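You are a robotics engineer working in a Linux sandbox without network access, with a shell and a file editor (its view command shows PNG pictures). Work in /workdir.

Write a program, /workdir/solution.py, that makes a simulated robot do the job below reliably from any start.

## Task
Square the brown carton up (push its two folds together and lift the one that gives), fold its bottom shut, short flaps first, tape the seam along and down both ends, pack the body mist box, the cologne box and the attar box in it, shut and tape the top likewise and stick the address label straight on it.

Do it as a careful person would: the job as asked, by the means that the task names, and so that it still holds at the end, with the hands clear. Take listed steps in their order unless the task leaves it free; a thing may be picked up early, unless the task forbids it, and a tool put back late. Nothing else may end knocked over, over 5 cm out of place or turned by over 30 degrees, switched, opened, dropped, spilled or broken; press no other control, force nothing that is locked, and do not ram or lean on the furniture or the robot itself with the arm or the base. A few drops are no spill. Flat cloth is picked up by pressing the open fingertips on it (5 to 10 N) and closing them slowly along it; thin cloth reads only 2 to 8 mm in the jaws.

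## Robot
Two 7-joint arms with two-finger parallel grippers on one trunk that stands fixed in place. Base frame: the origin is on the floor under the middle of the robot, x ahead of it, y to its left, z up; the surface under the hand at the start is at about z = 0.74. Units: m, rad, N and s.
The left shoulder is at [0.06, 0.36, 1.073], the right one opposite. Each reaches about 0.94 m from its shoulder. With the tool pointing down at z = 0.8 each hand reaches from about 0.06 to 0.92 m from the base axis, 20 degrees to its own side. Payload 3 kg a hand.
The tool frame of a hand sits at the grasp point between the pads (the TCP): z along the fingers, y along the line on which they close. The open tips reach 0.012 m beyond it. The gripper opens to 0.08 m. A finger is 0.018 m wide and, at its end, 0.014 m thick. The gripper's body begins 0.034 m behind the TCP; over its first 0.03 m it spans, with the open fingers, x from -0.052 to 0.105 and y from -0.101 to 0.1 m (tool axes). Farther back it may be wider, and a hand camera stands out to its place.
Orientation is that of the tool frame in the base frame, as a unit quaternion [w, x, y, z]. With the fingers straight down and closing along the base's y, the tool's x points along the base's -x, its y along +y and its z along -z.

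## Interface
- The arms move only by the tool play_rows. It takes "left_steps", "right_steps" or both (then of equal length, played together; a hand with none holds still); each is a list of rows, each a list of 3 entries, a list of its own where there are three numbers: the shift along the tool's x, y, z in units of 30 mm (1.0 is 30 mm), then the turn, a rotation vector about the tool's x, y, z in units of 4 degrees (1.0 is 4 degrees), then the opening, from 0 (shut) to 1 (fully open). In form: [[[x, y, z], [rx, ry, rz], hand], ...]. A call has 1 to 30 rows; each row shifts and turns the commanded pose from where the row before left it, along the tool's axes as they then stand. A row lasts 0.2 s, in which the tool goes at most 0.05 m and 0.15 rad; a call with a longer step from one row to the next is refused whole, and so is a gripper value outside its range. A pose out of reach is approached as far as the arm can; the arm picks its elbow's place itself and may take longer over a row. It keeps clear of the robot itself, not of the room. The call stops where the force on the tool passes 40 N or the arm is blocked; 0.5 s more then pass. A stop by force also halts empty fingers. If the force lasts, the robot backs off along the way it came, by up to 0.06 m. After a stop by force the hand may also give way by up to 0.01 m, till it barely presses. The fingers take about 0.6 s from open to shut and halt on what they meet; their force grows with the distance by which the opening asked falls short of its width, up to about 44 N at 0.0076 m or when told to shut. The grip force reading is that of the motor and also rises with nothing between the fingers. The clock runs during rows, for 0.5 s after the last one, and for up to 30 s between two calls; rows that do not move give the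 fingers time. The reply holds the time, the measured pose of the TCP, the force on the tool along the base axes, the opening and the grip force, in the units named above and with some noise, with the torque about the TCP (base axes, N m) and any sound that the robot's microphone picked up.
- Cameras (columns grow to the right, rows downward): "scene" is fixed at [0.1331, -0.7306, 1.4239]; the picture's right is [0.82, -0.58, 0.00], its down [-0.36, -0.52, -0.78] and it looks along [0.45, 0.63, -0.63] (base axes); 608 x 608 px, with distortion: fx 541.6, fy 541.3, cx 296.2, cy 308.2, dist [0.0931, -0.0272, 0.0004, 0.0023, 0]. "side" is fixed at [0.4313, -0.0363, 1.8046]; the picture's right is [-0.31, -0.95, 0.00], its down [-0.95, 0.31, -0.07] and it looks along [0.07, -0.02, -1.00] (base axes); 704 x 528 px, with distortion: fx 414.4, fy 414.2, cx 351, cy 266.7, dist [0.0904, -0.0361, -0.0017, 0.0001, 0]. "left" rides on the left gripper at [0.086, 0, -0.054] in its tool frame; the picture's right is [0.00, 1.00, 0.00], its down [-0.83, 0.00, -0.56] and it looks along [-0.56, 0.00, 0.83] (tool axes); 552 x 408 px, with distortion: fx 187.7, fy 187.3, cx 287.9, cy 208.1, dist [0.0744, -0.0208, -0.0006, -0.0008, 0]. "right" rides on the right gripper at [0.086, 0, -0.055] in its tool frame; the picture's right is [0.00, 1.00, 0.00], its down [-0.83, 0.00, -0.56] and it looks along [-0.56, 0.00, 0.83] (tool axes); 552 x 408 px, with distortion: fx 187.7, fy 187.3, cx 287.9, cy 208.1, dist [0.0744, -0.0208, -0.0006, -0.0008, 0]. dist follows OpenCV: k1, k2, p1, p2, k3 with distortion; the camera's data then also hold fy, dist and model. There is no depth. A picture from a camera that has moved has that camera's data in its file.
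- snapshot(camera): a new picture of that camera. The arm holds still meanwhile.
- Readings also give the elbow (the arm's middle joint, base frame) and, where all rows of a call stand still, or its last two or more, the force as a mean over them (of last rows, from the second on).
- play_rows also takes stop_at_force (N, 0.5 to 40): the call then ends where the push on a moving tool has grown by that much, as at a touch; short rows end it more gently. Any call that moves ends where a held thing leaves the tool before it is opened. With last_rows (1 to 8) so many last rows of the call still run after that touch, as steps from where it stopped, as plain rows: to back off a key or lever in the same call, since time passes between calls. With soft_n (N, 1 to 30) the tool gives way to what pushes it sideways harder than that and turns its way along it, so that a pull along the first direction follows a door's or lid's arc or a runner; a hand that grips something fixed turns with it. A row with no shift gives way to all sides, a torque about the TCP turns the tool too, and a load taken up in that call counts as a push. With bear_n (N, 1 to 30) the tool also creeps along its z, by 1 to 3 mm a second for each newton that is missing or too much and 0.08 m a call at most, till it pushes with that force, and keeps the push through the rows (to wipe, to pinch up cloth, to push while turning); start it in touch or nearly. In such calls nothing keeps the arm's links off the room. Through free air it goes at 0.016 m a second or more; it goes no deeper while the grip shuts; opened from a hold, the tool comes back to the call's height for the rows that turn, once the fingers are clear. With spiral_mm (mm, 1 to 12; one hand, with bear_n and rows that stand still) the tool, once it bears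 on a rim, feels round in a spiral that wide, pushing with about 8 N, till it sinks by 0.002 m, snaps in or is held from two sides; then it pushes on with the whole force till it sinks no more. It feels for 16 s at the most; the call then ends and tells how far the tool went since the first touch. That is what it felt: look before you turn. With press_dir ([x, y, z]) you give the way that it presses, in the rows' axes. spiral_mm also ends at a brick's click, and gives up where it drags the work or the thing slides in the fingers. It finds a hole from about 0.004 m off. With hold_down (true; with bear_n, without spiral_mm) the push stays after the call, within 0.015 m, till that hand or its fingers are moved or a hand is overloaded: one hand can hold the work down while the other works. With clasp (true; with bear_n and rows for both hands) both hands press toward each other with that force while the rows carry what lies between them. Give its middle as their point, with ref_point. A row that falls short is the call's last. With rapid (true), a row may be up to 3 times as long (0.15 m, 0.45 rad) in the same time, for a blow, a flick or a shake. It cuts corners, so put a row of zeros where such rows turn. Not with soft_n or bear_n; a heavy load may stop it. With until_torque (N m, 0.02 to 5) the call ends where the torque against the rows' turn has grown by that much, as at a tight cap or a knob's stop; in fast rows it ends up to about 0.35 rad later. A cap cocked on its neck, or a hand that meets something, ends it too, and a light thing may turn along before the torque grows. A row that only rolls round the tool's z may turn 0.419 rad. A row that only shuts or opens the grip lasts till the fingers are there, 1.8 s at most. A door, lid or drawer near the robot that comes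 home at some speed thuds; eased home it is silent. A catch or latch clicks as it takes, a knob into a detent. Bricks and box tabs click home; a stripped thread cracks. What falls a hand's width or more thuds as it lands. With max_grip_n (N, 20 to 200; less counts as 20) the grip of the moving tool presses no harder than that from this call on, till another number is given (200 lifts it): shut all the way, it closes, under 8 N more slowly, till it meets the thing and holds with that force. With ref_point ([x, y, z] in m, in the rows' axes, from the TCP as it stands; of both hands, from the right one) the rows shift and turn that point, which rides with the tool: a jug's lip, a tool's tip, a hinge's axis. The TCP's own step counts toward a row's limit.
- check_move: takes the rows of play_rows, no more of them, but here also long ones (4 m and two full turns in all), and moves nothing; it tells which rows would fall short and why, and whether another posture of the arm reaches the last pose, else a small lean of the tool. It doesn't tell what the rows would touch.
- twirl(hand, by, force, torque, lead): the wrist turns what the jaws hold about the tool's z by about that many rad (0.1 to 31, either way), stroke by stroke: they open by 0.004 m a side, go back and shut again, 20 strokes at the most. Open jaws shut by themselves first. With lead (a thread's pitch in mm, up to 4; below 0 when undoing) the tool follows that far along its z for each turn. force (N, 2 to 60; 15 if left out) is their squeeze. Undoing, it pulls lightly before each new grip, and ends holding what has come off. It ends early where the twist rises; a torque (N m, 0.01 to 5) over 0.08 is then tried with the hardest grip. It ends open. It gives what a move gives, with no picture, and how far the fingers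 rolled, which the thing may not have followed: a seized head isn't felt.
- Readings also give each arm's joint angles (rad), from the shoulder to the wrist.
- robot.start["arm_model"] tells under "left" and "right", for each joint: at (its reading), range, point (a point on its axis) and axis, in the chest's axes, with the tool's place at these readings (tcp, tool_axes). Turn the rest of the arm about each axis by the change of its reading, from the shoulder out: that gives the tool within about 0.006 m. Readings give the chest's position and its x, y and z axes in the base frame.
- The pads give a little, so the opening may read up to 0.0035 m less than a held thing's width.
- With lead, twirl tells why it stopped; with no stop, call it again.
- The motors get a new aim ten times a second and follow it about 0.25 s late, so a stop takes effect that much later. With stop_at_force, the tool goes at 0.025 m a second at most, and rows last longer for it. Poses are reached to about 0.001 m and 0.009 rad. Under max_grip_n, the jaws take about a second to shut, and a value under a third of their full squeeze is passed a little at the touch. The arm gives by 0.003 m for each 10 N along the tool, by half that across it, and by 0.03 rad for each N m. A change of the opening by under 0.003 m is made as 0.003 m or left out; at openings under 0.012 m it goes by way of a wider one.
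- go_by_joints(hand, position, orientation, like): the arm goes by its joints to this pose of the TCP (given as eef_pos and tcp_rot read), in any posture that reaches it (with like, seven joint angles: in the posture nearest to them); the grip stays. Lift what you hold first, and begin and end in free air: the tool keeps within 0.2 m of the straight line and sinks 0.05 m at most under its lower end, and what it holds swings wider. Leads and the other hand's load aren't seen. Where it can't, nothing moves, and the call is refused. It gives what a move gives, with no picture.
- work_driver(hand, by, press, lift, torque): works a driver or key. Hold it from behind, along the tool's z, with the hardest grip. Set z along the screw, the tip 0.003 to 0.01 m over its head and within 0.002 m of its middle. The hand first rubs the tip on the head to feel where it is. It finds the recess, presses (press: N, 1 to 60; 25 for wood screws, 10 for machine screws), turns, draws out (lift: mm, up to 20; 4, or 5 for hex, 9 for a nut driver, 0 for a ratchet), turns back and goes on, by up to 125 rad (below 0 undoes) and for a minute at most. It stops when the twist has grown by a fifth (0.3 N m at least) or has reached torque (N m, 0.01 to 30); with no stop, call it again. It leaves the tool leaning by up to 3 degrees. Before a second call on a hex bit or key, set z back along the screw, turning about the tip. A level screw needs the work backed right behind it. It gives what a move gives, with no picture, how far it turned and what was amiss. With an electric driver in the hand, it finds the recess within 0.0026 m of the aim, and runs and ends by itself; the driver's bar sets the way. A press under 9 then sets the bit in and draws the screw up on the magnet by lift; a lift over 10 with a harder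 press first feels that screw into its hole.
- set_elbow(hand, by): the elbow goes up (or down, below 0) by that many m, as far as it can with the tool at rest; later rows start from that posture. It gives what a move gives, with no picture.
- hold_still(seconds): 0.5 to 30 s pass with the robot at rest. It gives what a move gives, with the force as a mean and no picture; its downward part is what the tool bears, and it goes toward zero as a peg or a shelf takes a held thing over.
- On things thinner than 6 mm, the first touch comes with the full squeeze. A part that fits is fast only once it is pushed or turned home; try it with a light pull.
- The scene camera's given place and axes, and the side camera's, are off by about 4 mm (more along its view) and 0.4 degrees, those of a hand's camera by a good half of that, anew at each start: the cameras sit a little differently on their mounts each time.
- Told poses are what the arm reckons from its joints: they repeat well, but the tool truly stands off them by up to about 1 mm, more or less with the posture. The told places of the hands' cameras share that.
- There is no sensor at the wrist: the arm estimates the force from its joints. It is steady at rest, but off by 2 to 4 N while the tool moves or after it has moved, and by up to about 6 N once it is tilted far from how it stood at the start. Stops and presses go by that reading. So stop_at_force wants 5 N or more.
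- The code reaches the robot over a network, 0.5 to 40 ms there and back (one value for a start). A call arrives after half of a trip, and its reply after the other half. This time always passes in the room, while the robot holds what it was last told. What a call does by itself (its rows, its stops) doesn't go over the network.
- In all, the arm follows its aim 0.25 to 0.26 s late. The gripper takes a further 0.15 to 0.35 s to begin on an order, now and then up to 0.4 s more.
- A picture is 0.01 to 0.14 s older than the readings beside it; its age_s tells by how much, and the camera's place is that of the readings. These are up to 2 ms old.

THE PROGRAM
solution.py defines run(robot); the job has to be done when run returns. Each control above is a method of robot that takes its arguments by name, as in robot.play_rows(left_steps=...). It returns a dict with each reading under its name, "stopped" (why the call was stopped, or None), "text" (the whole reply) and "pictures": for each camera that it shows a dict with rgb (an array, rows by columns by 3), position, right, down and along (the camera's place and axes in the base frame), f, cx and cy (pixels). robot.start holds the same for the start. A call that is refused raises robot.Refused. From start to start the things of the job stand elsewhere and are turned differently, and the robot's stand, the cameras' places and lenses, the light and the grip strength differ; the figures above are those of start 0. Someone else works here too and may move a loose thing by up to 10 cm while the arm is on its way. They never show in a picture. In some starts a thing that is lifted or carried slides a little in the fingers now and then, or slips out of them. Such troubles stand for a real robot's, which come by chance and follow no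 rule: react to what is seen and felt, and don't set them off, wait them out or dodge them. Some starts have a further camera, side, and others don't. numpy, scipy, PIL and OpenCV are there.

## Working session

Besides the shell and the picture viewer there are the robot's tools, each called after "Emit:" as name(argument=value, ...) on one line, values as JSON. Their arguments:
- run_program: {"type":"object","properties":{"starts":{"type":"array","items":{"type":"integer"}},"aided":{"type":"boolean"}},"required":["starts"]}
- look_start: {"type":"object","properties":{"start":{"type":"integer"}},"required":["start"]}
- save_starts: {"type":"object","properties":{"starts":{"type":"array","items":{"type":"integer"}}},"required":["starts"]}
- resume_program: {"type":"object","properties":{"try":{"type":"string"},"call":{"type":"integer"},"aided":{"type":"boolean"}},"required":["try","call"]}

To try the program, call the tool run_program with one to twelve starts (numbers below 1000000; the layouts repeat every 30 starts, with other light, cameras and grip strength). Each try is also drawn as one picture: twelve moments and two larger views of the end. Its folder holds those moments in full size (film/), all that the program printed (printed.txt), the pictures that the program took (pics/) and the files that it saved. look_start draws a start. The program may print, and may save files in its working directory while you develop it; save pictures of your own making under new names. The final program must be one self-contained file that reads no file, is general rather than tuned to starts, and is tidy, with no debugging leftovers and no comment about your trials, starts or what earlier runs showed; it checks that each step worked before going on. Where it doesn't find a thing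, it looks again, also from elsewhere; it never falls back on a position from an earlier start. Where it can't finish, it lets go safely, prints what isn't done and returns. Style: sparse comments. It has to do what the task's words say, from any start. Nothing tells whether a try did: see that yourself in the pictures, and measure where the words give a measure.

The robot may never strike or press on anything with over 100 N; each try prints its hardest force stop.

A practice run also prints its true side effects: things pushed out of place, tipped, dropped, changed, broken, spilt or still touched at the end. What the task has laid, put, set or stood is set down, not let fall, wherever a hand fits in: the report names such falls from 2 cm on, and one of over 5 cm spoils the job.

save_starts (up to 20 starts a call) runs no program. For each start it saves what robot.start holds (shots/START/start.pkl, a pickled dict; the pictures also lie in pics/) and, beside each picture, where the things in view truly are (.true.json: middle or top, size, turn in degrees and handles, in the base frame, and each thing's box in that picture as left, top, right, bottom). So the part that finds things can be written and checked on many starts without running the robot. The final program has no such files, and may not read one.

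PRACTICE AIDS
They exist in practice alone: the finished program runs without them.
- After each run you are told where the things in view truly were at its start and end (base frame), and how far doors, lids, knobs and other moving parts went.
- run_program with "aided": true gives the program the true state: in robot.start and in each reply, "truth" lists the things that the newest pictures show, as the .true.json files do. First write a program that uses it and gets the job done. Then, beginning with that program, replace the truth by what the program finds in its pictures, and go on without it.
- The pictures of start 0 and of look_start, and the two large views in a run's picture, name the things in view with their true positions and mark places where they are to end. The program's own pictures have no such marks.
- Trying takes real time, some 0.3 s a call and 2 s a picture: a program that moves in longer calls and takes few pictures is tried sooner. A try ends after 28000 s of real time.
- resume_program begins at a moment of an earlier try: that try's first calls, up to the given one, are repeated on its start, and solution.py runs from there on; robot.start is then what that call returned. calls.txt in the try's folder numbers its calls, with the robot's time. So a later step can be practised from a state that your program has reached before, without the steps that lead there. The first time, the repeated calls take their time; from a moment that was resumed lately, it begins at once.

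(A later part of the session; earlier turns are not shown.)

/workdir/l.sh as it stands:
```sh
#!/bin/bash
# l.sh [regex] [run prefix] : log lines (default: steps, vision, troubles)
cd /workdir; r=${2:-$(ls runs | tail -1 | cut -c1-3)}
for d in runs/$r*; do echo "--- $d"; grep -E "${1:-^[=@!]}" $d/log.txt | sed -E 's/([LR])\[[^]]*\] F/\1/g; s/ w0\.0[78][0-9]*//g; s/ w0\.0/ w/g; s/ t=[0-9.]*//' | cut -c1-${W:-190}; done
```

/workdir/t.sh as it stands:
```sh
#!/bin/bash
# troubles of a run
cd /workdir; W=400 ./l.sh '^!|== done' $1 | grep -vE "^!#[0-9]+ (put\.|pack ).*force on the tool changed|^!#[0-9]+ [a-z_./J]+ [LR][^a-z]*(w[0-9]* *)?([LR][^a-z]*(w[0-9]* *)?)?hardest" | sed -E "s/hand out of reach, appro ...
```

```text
truly, at the end (base frame, m): brown carton middle [0.471, 0.032, 0.792], turned -163.0 degrees; body mist box middle [0.398, 0.089, 0.765], turned -166.0 degrees; brown carton inside top [0.45, 0.1, 0.748], turned -163.0 degrees; cologne box middle [0.505, 0.121, 0.765], turned -157.0 degrees; attar box middle [0.449, 0.107, 0.761], turned 16.0 degrees; address label middle [0.461, 0.07, 0.845], turned -74.0 degrees; brown carton back top flap middle [0.439, 0.135, 0.843], turned to 90.3 degrees (shut 90.0, open 0.0); brown carton left top flap middle [0.513, 0.12, 0.839], turned to 89.9 degrees (shut 90.0, open 0.0); brown carton back wall middle [0.428, 0.169, 0.792], turned to 90.1 degrees (shut 90.0, open 0.0); red tape gun middle [0.492, -0.455, 0.769], turned 19.0 degrees; brown carton front top flap middle [0.46, 0.066, 0.843], turned to 90.3 degrees (shut 90.0, open 0.0); brown carton right top flap middle [0.386, 0.081, 0.839], turned to 89.9 degrees (shut 90.0, open 0.0); brown carton left wall middle [0.547, 0.131, 0.792], turned to 89.9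 degrees (shut 90.0, open 0.0); brown carton back bottom flap middle [0.439, 0.135, 0.742], turned to 90.0 degrees (shut 90.0, open 0.0); brown carton left bottom flap middle [0.513, 0.12, 0.745], turned to 89.7 degrees (shut 90.0, open 0.0); brown carton right wall middle [0.352, 0.07, 0.792], turned to 89.9 degrees (shut 90.0, open 0.0)
truly, parts that move: brown carton front top flap turns from 90 (shut) to 0 (open) degrees: 0 at the start, -79.5 to 90.3 on the way, 90.3 at the end; brown carton left top flap turns from 90 (shut) to 0 (open) degrees: 0 at the start, -96.7 to 140.7 on the way, 89.9 at the end; brown carton back top flap turns from 90 (shut) to 0 (open) degrees: 0 at the start, -77.9 to 90.3 on the way, 90.3 at the end; brown carton right top flap turns from 90 (shut) to 0 (open) degrees: -0 at the start, -98.3 to 140.7 on the way, 89.9 at the end; brown carton left wall turns from 90 (shut) to 0 (open) degrees: 2 at the start, 2 to 135 on the way, 89.9 at the end; brown carton back wall turns from 90 (shut) to 0 (open) degrees: 178 at the start, 45 to 178 on the way, 90.1 at the end; brown carton right wall turns from 90 (shut) to 0 (open) degrees: 2 at the start, 2 to 135 on the way, 89.9 at the end; brown carton back bottom flap turns from 90 (shut) to 0 (open) degrees: 0 at the start, -1.1 to 90.4 on the way, 90 at the end

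start 106: the program ran to its end; ended at 1311 s after 715 calls; force stops 1, the hardest at 40 N; side effects: none; picture: runs/073_start106/film.png
truly, at the start (base frame, m): brown carton middle [0.434, -0.141, 0.742], turned -70.0 degrees; body mist box middle [0.413, 0.188, 0.758], turned 35.0 degrees; brown carton inside top [0.392, -0.156, 0.813], turned -70.0 degrees; cologne box middle [0.567, 0.047, 0.758], turned 125.0 degrees; attar box middle [0.617, 0.181, 0.758], turned 25.0 degrees; address label middle [0.648, -0.127, 0.815], turned -113.0 degrees; brown carton back top flap middle [0.563, -0.243, 0.751], turned to 0.0 degrees (shut 90.0, open 0.0); brown carton back wall middle [0.482, -0.273, 0.751], turned to 178.0 degrees (shut 90.0, open 0.0); brown carton right wall middle [0.493, -0.301, 0.744], turned to 2.0 degrees (shut 90.0, open 0.0); label feeder middle [0.688, -0.143, 0.777], turned -113.0 degrees; brown carton right bottom flap middle [0.415, -0.329, 0.744], turned to -0.0 degrees (shut 90.0, open 0.0); brown carton back bottom flap middle [0.401, -0.302, 0.751], turned to 0.0 degrees (shut 90.0, open 0.0); brown carton front top flap middle [0.515, -0.112, 0.742], turned to 0.0 degrees (shut 90.0, open 0.0); brown carton left top flap middle [0.501, -0.085, 0.748], turned to 0.0 degrees (shut 90.0, open 0.0); brown carton left wall middle [0.424, -0.113, 0.748], turned to 2.0 degrees (shut 90.0, open 0.0); brown carton front bottom flap middle [0.353, -0.171, 0.742], turned to 0.0 degrees (shut 90.0, open 0.0)
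truly, at the end (base frame, m): brown carton middle [0.555, -0.02, 0.792], turned 176.0 degrees; body mist box middle [0.504, 0.064, 0.765], turned 173.0 degrees; brown carton inside top [0.56, 0.052, 0.748], turned 176.0 degrees; cologne box middle [0.613, 0.055, 0.765], turned 0.0 degrees; attar box middle [0.558, 0.064, 0.761], turned -6.0 degrees; address label middle [0.558, 0.018, 0.845], turned -95.0 degrees; brown carton back top flap middle [0.563, 0.088, 0.843], turned to 90.3 degrees (shut 90.0, open 0.0); brown carton right top flap middle [0.494, 0.057, 0.839], turned to 90.0 degrees (shut 90.0, open 0.0); brown carton back wall middle [0.566, 0.124, 0.792], turned to 90.1 degrees (shut 90.0, open 0.0); brown carton right wall middle [0.459, 0.06, 0.792], turned to 89.9 degrees (shut 90.0, open 0.0); brown carton left top flap middle [0.626, 0.047, 0.839], turned to 90.0 degrees (shut 90.0, open 0.0); brown carton front top flap middle [0.558, 0.016, 0.843], turned to 90.3 degrees (shut 90.0, open 0.0); label feeder middle [0.688, -0.143, 0.777], turned -113.0 degrees; brown carton back bottom flap middle [0.563, 0.088, 0.742], turned to 90.0 degrees (shut 90.0, open 0.0)
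truly, parts that move: brown carton back top flap turns from 90 (shut) to 0 (open) degrees: 0 at the start, -77.2 to 90.3 on the way, 90.3 at the end; brown carton back wall turns from 90 (shut) to 0 (open) degrees: 178 at the start, 45 to 178 on the way, 90.1 at the end; brown carton right wall turns from 90 (shut) to 0 (open) degrees: 2 at the start, 2 to 135 on the way, 89.9 at the end; brown carton right bottom flap turns from 90 (shut) to 0 (open) degrees: -0 at the start, -0 to 155.1 on the way, 89.7 at the end; brown carton back bottom flap turns from 90 (shut) to 0 (open) degrees: 0 at the start, -0.3 to 90.4 on the way, 90 at the end; brown carton front top flap turns from 90 (shut) to 0 (open) degrees: 0 at the start, -80.8 to 90.4 on the way, 90.3 at the end; brown carton left top flap turns from 90 (shut) to 0 (open) degrees: 0 at the start, -96.5 to 140.6 on the way, 90 at the end; brown carton left wall turns from 90 (shut) to 0 (open) degrees: 2 at the start, 2 to 135 on the way, 89.9 at the end

start 107: the program ran to its end; ended at 962 s after 521 calls; force stops 0; side effects: body mist box was let fall 2 cm into its place; cologne box was let fall 2 cm into its place; picture: runs/073_start107/film.png
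truly, at the start (base frame, m): brown carton middle [0.435, -0.234, 0.742], turned -77.0 degrees; body mist box middle [0.503, 0.029, 0.758], turned 53.0 degrees; brown carton inside top [0.391, -0.244, 0.813], turned -77.0 degrees; cologne box middle [0.395, 0.034, 0.758], turned -13.0 degrees; attar box middle [0.433, 0.236, 0.758], turned 57.0 degrees; address label middle [0.575, -0.129, 0.815], turned -72.0 degrees; brown carton back wall middle [0.467, -0.37, 0.751], turned to 178.0 degrees (shut 90.0, open 0.0); brown carton back bottom flap middle [0.383, -0.39, 0.751], turned to 0.0 degrees (shut 90.0, open 0.0); brown carton left wall middle [0.428, -0.205, 0.748], turned to 2.0 degrees (shut 90.0, open 0.0); brown carton front bottom flap middle [0.351, -0.254, 0.742], turned to 0.0 degrees (shut 90.0, open 0.0); brown carton left bottom flap middle [0.348, -0.224, 0.748], turned to 0.0 degrees (shut 90.0, open 0.0); brown carton back top flap middle [0.551, -0.35, 0.751], turned to 0.0 degrees (shut 90.0, open 0.0); brown carton right bottom flap middle [0.394, -0.419, 0.744], turned to -0.0 degrees (shut 90.0, open 0.0); brown carton front top flap middle [0.519, -0.214, 0.742], turned to 0.0 degrees (shut 90.0, open 0.0); brown carton left top flap middle [0.508, -0.186, 0.748], turned to 0.0 degrees (shut 90.0, open 0.0); brown carton right top flap middle [0.554, -0.38, 0.744], turned to -0.0 degrees (shut 90.0, open 0.0)
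truly, at the end (base frame, m): brown carton middle [0.483, 0.02, 0.792], turned -168.0 degrees; body mist box middle [0.413, 0.085, 0.765], turned -170.0 degrees; cologne box middle [0.521, 0.105, 0.765], turned -164.0 degrees; attar box middle [0.466, 0.101, 0.761], turned -166.0 degrees; address label middle [0.475, 0.059, 0.845], turned -78.0 degrees; brown carton back top flap middle [0.46, 0.126, 0.843], turned to 90.3 degrees (shut 90.0, open 0.0); brown carton left top flap middle [0.532, 0.104, 0.839], turned to 89.9 degrees (shut 90.0, open 0.0); brown carton back wall middle [0.452, 0.161, 0.792], turned to 90.1 degrees (shut 90.0, open 0.0); brown carton right top flap middle [0.403, 0.077, 0.839], turned to 89.9 degrees (shut 90.0, open 0.0); brown carton front top flap middle [0.475, 0.055, 0.843], turned to 90.2 degrees (shut 90.0, open 0.0); brown carton left wall middle [0.567, 0.112, 0.792], turned to 89.9 degrees (shut 90.0, open 0.0); red tape gun middle [0.441, -0.55, 0.769], turned 22.0 degrees; label feeder middle [0.616, -0.116, 0.777], turned -72.0 degrees; brown carton back bottom flap middle [0.46, 0.126, 0.742], turned to 90.0 degrees (shut 90.0, open 0.0); brown carton right wall middle [0.368, 0.069, 0.792], turned to 89.9 degrees (shut 90.0, open 0.0); brown carton left bottom flap middle [0.532, 0.104, 0.745], turned to 89.7 degrees (shut 90.0, open 0.0)
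truly, parts that move: brown carton back wall turns from 90 (shut) to 0 (open) degrees: 178 at the start, 45 to 178 on the way, 90.1 at the end; brown carton back bottom flap turns from 90 (shut) to 0 (open) degrees: 0 at the start, 0 to 90.3 on the way, 90 at the end; brown carton left wall turns from 90 (shut) to 0 (open) degrees: 2 at the start, 2 to 135 on the way, 89.9 at the end; brown carton front bottom flap turns from 90 (shut) to 0 (open) degrees: 0 at the start, -0.1 to 90.4 on the way, 90 at the end; brown carton left bottom flap turns from 90 (shut) to 0 (open) degrees: 0 at the start, 0 to 154.5 on the way, 89.7 at the end; brown carton back top flap turns from 90 (shut) to 0 (open) degrees: 0 at the start, -77.2 to 90.4 on the way, 90.3 at the end; brown carton right bottom flap turns from 90 (shut) to 0 (open) degrees: -0 at the start, -0 to 155.5 on the way, 89.7 at the end; brown carton front top flap turns from 90 (shut) to 0 (open) degrees: 0 at the start, -80.1 to 90.3 on the way, 90.2 at the end

start 108: the program ran to its end; ended at 965 s after 531 calls; force stops 0; side effects: attar box was let fall 2 cm into its place; picture: runs/073_start108/film.png
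truly, at the start (base frame, m): brown carton middle [0.464, -0.149, 0.742], turned -85.0 degrees; body mist box middle [0.37, 0.132, 0.758], turned -145.0 degrees; brown carton inside top [0.42, -0.153, 0.813], turned -85.0 degrees; cologne box middle [0.508, 0.098, 0.758], turned 21.0 degrees; attar box middle [0.316, 0.287, 0.758], turned -84.0 degrees; address label middle [0.595, 0.002, 0.815], turned -86.0 degrees; brown carton back wall middle [0.477, -0.289, 0.751], turned to 178.0 degrees (shut 90.0, open 0.0); brown carton back top flap middle [0.563, -0.281, 0.751], turned to 0.0 degrees (shut 90.0, open 0.0); brown carton left wall middle [0.461, -0.119, 0.748], turned to 2.0 degrees (shut 90.0, open 0.0); brown carton front top flap middle [0.55, -0.141, 0.742], turned to 0.0 degrees (shut 90.0, open 0.0); brown carton left top flap middle [0.543, -0.112, 0.748], turned to 0.0 degrees (shut 90.0, open 0.0); brown carton right wall middle [0.48, -0.319, 0.744], turned to 2.0 degrees (shut 90.0, open 0.0); brown carton right top flap middle [0.562, -0.311, 0.744], turned to -0.0 degrees (shut 90.0, open 0.0); brown carton back bottom flap middle [0.391, -0.296, 0.751], turned to 0.0 degrees (shut 90.0, open 0.0); brown carton front bottom flap middle [0.378, -0.157, 0.742], turned to 0.0 degrees (shut 90.0, open 0.0); brown carton left bottom flap middle [0.379, -0.127, 0.748], turned to 0.0 degrees (shut 90.0, open 0.0)
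truly, at the end (base frame, m): brown carton middle [0.462, 0.032, 0.792], turned -160.0 degrees; body mist box middle [0.386, 0.087, 0.765], turned 18.0 degrees; brown carton inside top [0.437, 0.099, 0.748], turned -160.0 degrees; cologne box middle [0.49, 0.121, 0.765], turned 24.0 degrees; attar box middle [0.436, 0.11, 0.761], turned 21.0 degrees; address label middle [0.45, 0.07, 0.845], turned -70.0 degrees; brown carton back top flap middle [0.425, 0.133, 0.843], turned to 90.3 degrees (shut 90.0, open 0.0); brown carton left top flap middle [0.499, 0.122, 0.839], turned to 89.9 degrees (shut 90.0, open 0.0); brown carton back wall middle [0.412, 0.167, 0.792], turned to 90.1 degrees (shut 90.0, open 0.0); red tape gun middle [0.471, -0.49, 0.769], turned -3.0 degrees; brown carton left wall middle [0.533, 0.135, 0.792], turned to 89.9 degrees (shut 90.0, open 0.0); brown carton front top flap middle [0.45, 0.065, 0.843], turned to 90.2 degrees (shut 90.0, open 0.0); brown carton right top flap middle [0.375, 0.077, 0.839], turned to 89.9 degrees (shut 90.0, open 0.0); carton leaflet middle [0.753, -0.317, 0.873], turned -83.0 degrees; brown carton left bottom flap middle [0.499, 0.122, 0.745], turned to 89.7 degrees (shut 90.0, open 0.0); brown carton back bottom flap middle [0.425, 0.133, 0.742], turned to 90.0 degrees (shut 90.0, open 0.0)
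truly, parts that move: brown carton back wall turns from 90 (shut) to 0 (open) degrees: 178 at the start, 45 to 178 on the way, 90.1 at the end; brown carton back top flap turns from 90 (shut) to 0 (open) degrees: 0 at the start, -79 to 90.3 on the way, 90.3 at the end; brown carton left wall turns from 90 (shut) to 0 (open) degrees: 2 at the start, 2 to 135 on the way, 89.9 at the end; brown carton front top flap turns from 90 (shut) to 0 (open) degrees: 0 at the start, -78.9 to 90.3 on the way, 90.2 at the end; brown carton left top flap turns from 90 (shut) to 0 (open) degrees: 0 at the start, -96.4 to 140.8 on the way, 89.9 at the end; brown carton right wall turns from 90 (shut) to 0 (open) degrees: 2 at the start, 2 to 135 on the way, 89.9 at the end; brown carton right top flap turns from 90 (shut) to 0 (open) degrees: -0 at the start, -98.1 to 140.7 on the way, 89.9 at the end; brown carton back bottom flap turns from 90 (shut) to 0 (open) degrees: 0 at the start, 0 to 90.3 on the way, 90 at the end

start 109: the program ran to its end; ended at 982 s after 534 calls; force stops 0; side effects: body mist box was let fall 2 cm into its place; cologne box was let fall 2 cm into its place; attar box was let fall 2 cm into its place; picture: runs/073_start109/film.png
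truly, at the start (base frame, m): brown carton middle [0.421, -0.164, 0.742], turned -92.0 degrees; body mist box middle [0.382, 0.171, 0.758], turned -93.0 degrees; brown carton inside top [0.376, -0.163, 0.813], turned -92.0 degrees; cologne box middle [0.423, 0.055, 0.758], turned 131.0 degrees; attar box middle [0.602, 0.166, 0.758], turned -103.0 degrees; address label middle [0.549, 0.026, 0.815], turned -105.0 degrees; brown carton back top flap middle [0.503, -0.306, 0.751], turned to 0.0 degrees (shut 90.0, open 0.0); brown carton right top flap middle [0.499, -0.336, 0.744], turned to -0.0 degrees (shut 90.0, open 0.0); brown carton back wall middle [0.417, -0.304, 0.751], turned to 178.0 degrees (shut 90.0, open 0.0); brown carton right wall middle [0.416, -0.334, 0.744], turned to 2.0 degrees (shut 90.0, open 0.0); brown carton front top flap middle [0.507, -0.167, 0.742], turned to 0.0 degrees (shut 90.0, open 0.0); brown carton left top flap middle [0.504, -0.136, 0.748], turned to 0.0 degrees (shut 90.0, open 0.0); brown carton back bottom flap middle [0.331, -0.302, 0.751], turned to 0.0 degrees (shut 90.0, open 0.0); brown carton left wall middle [0.422, -0.134, 0.748], turned to 2.0 degrees (shut 90.0, open 0.0); label feeder middle [0.591, 0.015, 0.777], turned -105.0 degrees; brown carton right bottom flap middle [0.334, -0.332, 0.744], turned to -0.0 degrees (shut 90.0, open 0.0)
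truly, at the end (base frame, m): brown carton middle [0.453, 0.107, 0.792], turned -179.0 degrees; body mist box middle [0.397, 0.185, 0.765], turned 179.0 degrees; brown carton inside top [0.452, 0.178, 0.748], turned -179.0 degrees; cologne box middle [0.507, 0.183, 0.765], turned 6.0 degrees; attar box middle [0.451, 0.187, 0.761], turned -179.0 degrees; address label middle [0.455, 0.143, 0.845], turned -89.0 degrees; brown carton back top flap middle [0.451, 0.215, 0.843], turned to 90.3 degrees (shut 90.0, open 0.0); brown carton left top flap middle [0.518, 0.18, 0.839], turned to 90.0 degrees (shut 90.0, open 0.0); brown carton right top flap middle [0.385, 0.177, 0.839], turned to 90.0 degrees (shut 90.0, open 0.0); brown carton back wall middle [0.45, 0.25, 0.792], turned to 90.0 degrees (shut 90.0, open 0.0); brown carton front top flap middle [0.452, 0.142, 0.843], turned to 90.3 degrees (shut 90.0, open 0.0); brown carton left wall middle [0.553, 0.181, 0.792], turned to 90.0 degrees (shut 90.0, open 0.0); brown carton right wall middle [0.35, 0.176, 0.792], turned to 90.0 degrees (shut 90.0, open 0.0); red tape gun middle [0.498, -0.518, 0.769], turned 24.0 degrees; brown carton back bottom flap middle [0.451, 0.215, 0.742], turned to 90.0 degrees (shut 90.0, open 0.0); brown carton left bottom flap middle [0.518, 0.18, 0.745], turned to 89.7 degrees (shut 90.0, open 0.0)
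truly, parts that move: brown carton back top flap turns from 90 (shut) to 0 (open) degrees: 0 at the start, -79.4 to 90.3 on the way, 90.3 at the end; brown carton right top flap turns from 90 (shut) to 0 (open) degrees: -0 at the start, -98.6 to 140.7 on the way, 90 at the end; brown carton back wall turns from 90 (shut) to 0 (open) degrees: 178 at the start, 45 to 178 on the way, 90 at the end; brown carton right wall turns from 90 (shut) to 0 (open) degrees: 2 at the start, 2 to 135 on the way, 90 at the end; brown carton front top flap turns from 90 (shut) to 0 (open) degrees: 0 at the start, -78.2 to 90.3 on the way, 90.3 at the end; brown carton left top flap turns from 90 (shut) to 0 (open) degrees: 0 at the start, -98.7 to 140.8 on the way, 90 at the end; brown carton back bottom flap turns from 90 (shut) to 0 (open) degrees: 0 at the start, -1.3 to 90.4 on the way, 90 at the end; brown carton left wall turns from 90 (shut) to 0 (open) degrees: 2 at the start, 2 to 135 on the way, 90 at the end
```

```bash
cd /workdir && ./t.sh 073
```

```text
--- runs/073_start100
== done real 1296
--- runs/073_start101
== done real 1347
--- runs/073_start102
== done real 1377
--- runs/073_start103
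== done real 1319
--- runs/073_start104
!#254 go_by_joints REFUSED it found no way there; nothing moved
== done real 1336
--- runs/073_start105
!#170 tape.shut R[-1,1,-2] w heard: thud, thud SLIPded pose is now the measured one 
!FAILED SLIP shut tape reach travel
== done real 1520
--- runs/073_start106
!FAILED the tape did not stick shut tape roll_tape roll
!#471 tape.shut R[-1,0,1] w heard: thud SLIP | bt=87
!FAILED SLIP shut tape reach travel
!#541 tape.shut R[0,1,2] w311 heard: rip, thud the force on the tool passed its limit at 40 N (the readings are from after the stop); the commanded po
!FAILED the force on the tool passed its limit a shut tape reach
== done real 1781
--- runs/073_start107
== done real 1318
--- runs/073_start108
== done real 1327
--- runs/073_start109
== done real 1327
```

```bash
cd /workdir; ls; wc -l src/*; ls runs | tail -30
```

```text
__pycache__
bak
dry.sh
ds.sh
e.sh
g.sh
l.sh
mk.sh
old
pics
py.sh
runs
shots
solution.py
src
start0
t.sh
tmp
tools
v.sh
   127 src/a_base.py
   104 src/b_kin.py
   183 src/c_arms.py
   115 src/dev.py
   193 src/e_poses.py
   192 src/f_cam.py
    80 src/g_looks.py
   291 src/h_scene.py
    53 src/i_keys.py
   710 src/j_job.py
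  2048 total
066_start45
066_start46
066_start47
066_start71
066_start89
067_start89
068_start89
069_start56
070_start56
071_start56
072_start90
072_start91
072_start92
072_start93
072_start94
072_start95
072_start96
072_start97
072_start98
072_start99
073_start100
073_start101
073_start102
073_start103
073_start104
073_start105
073_start106
073_start107
073_start108
073_start109
```

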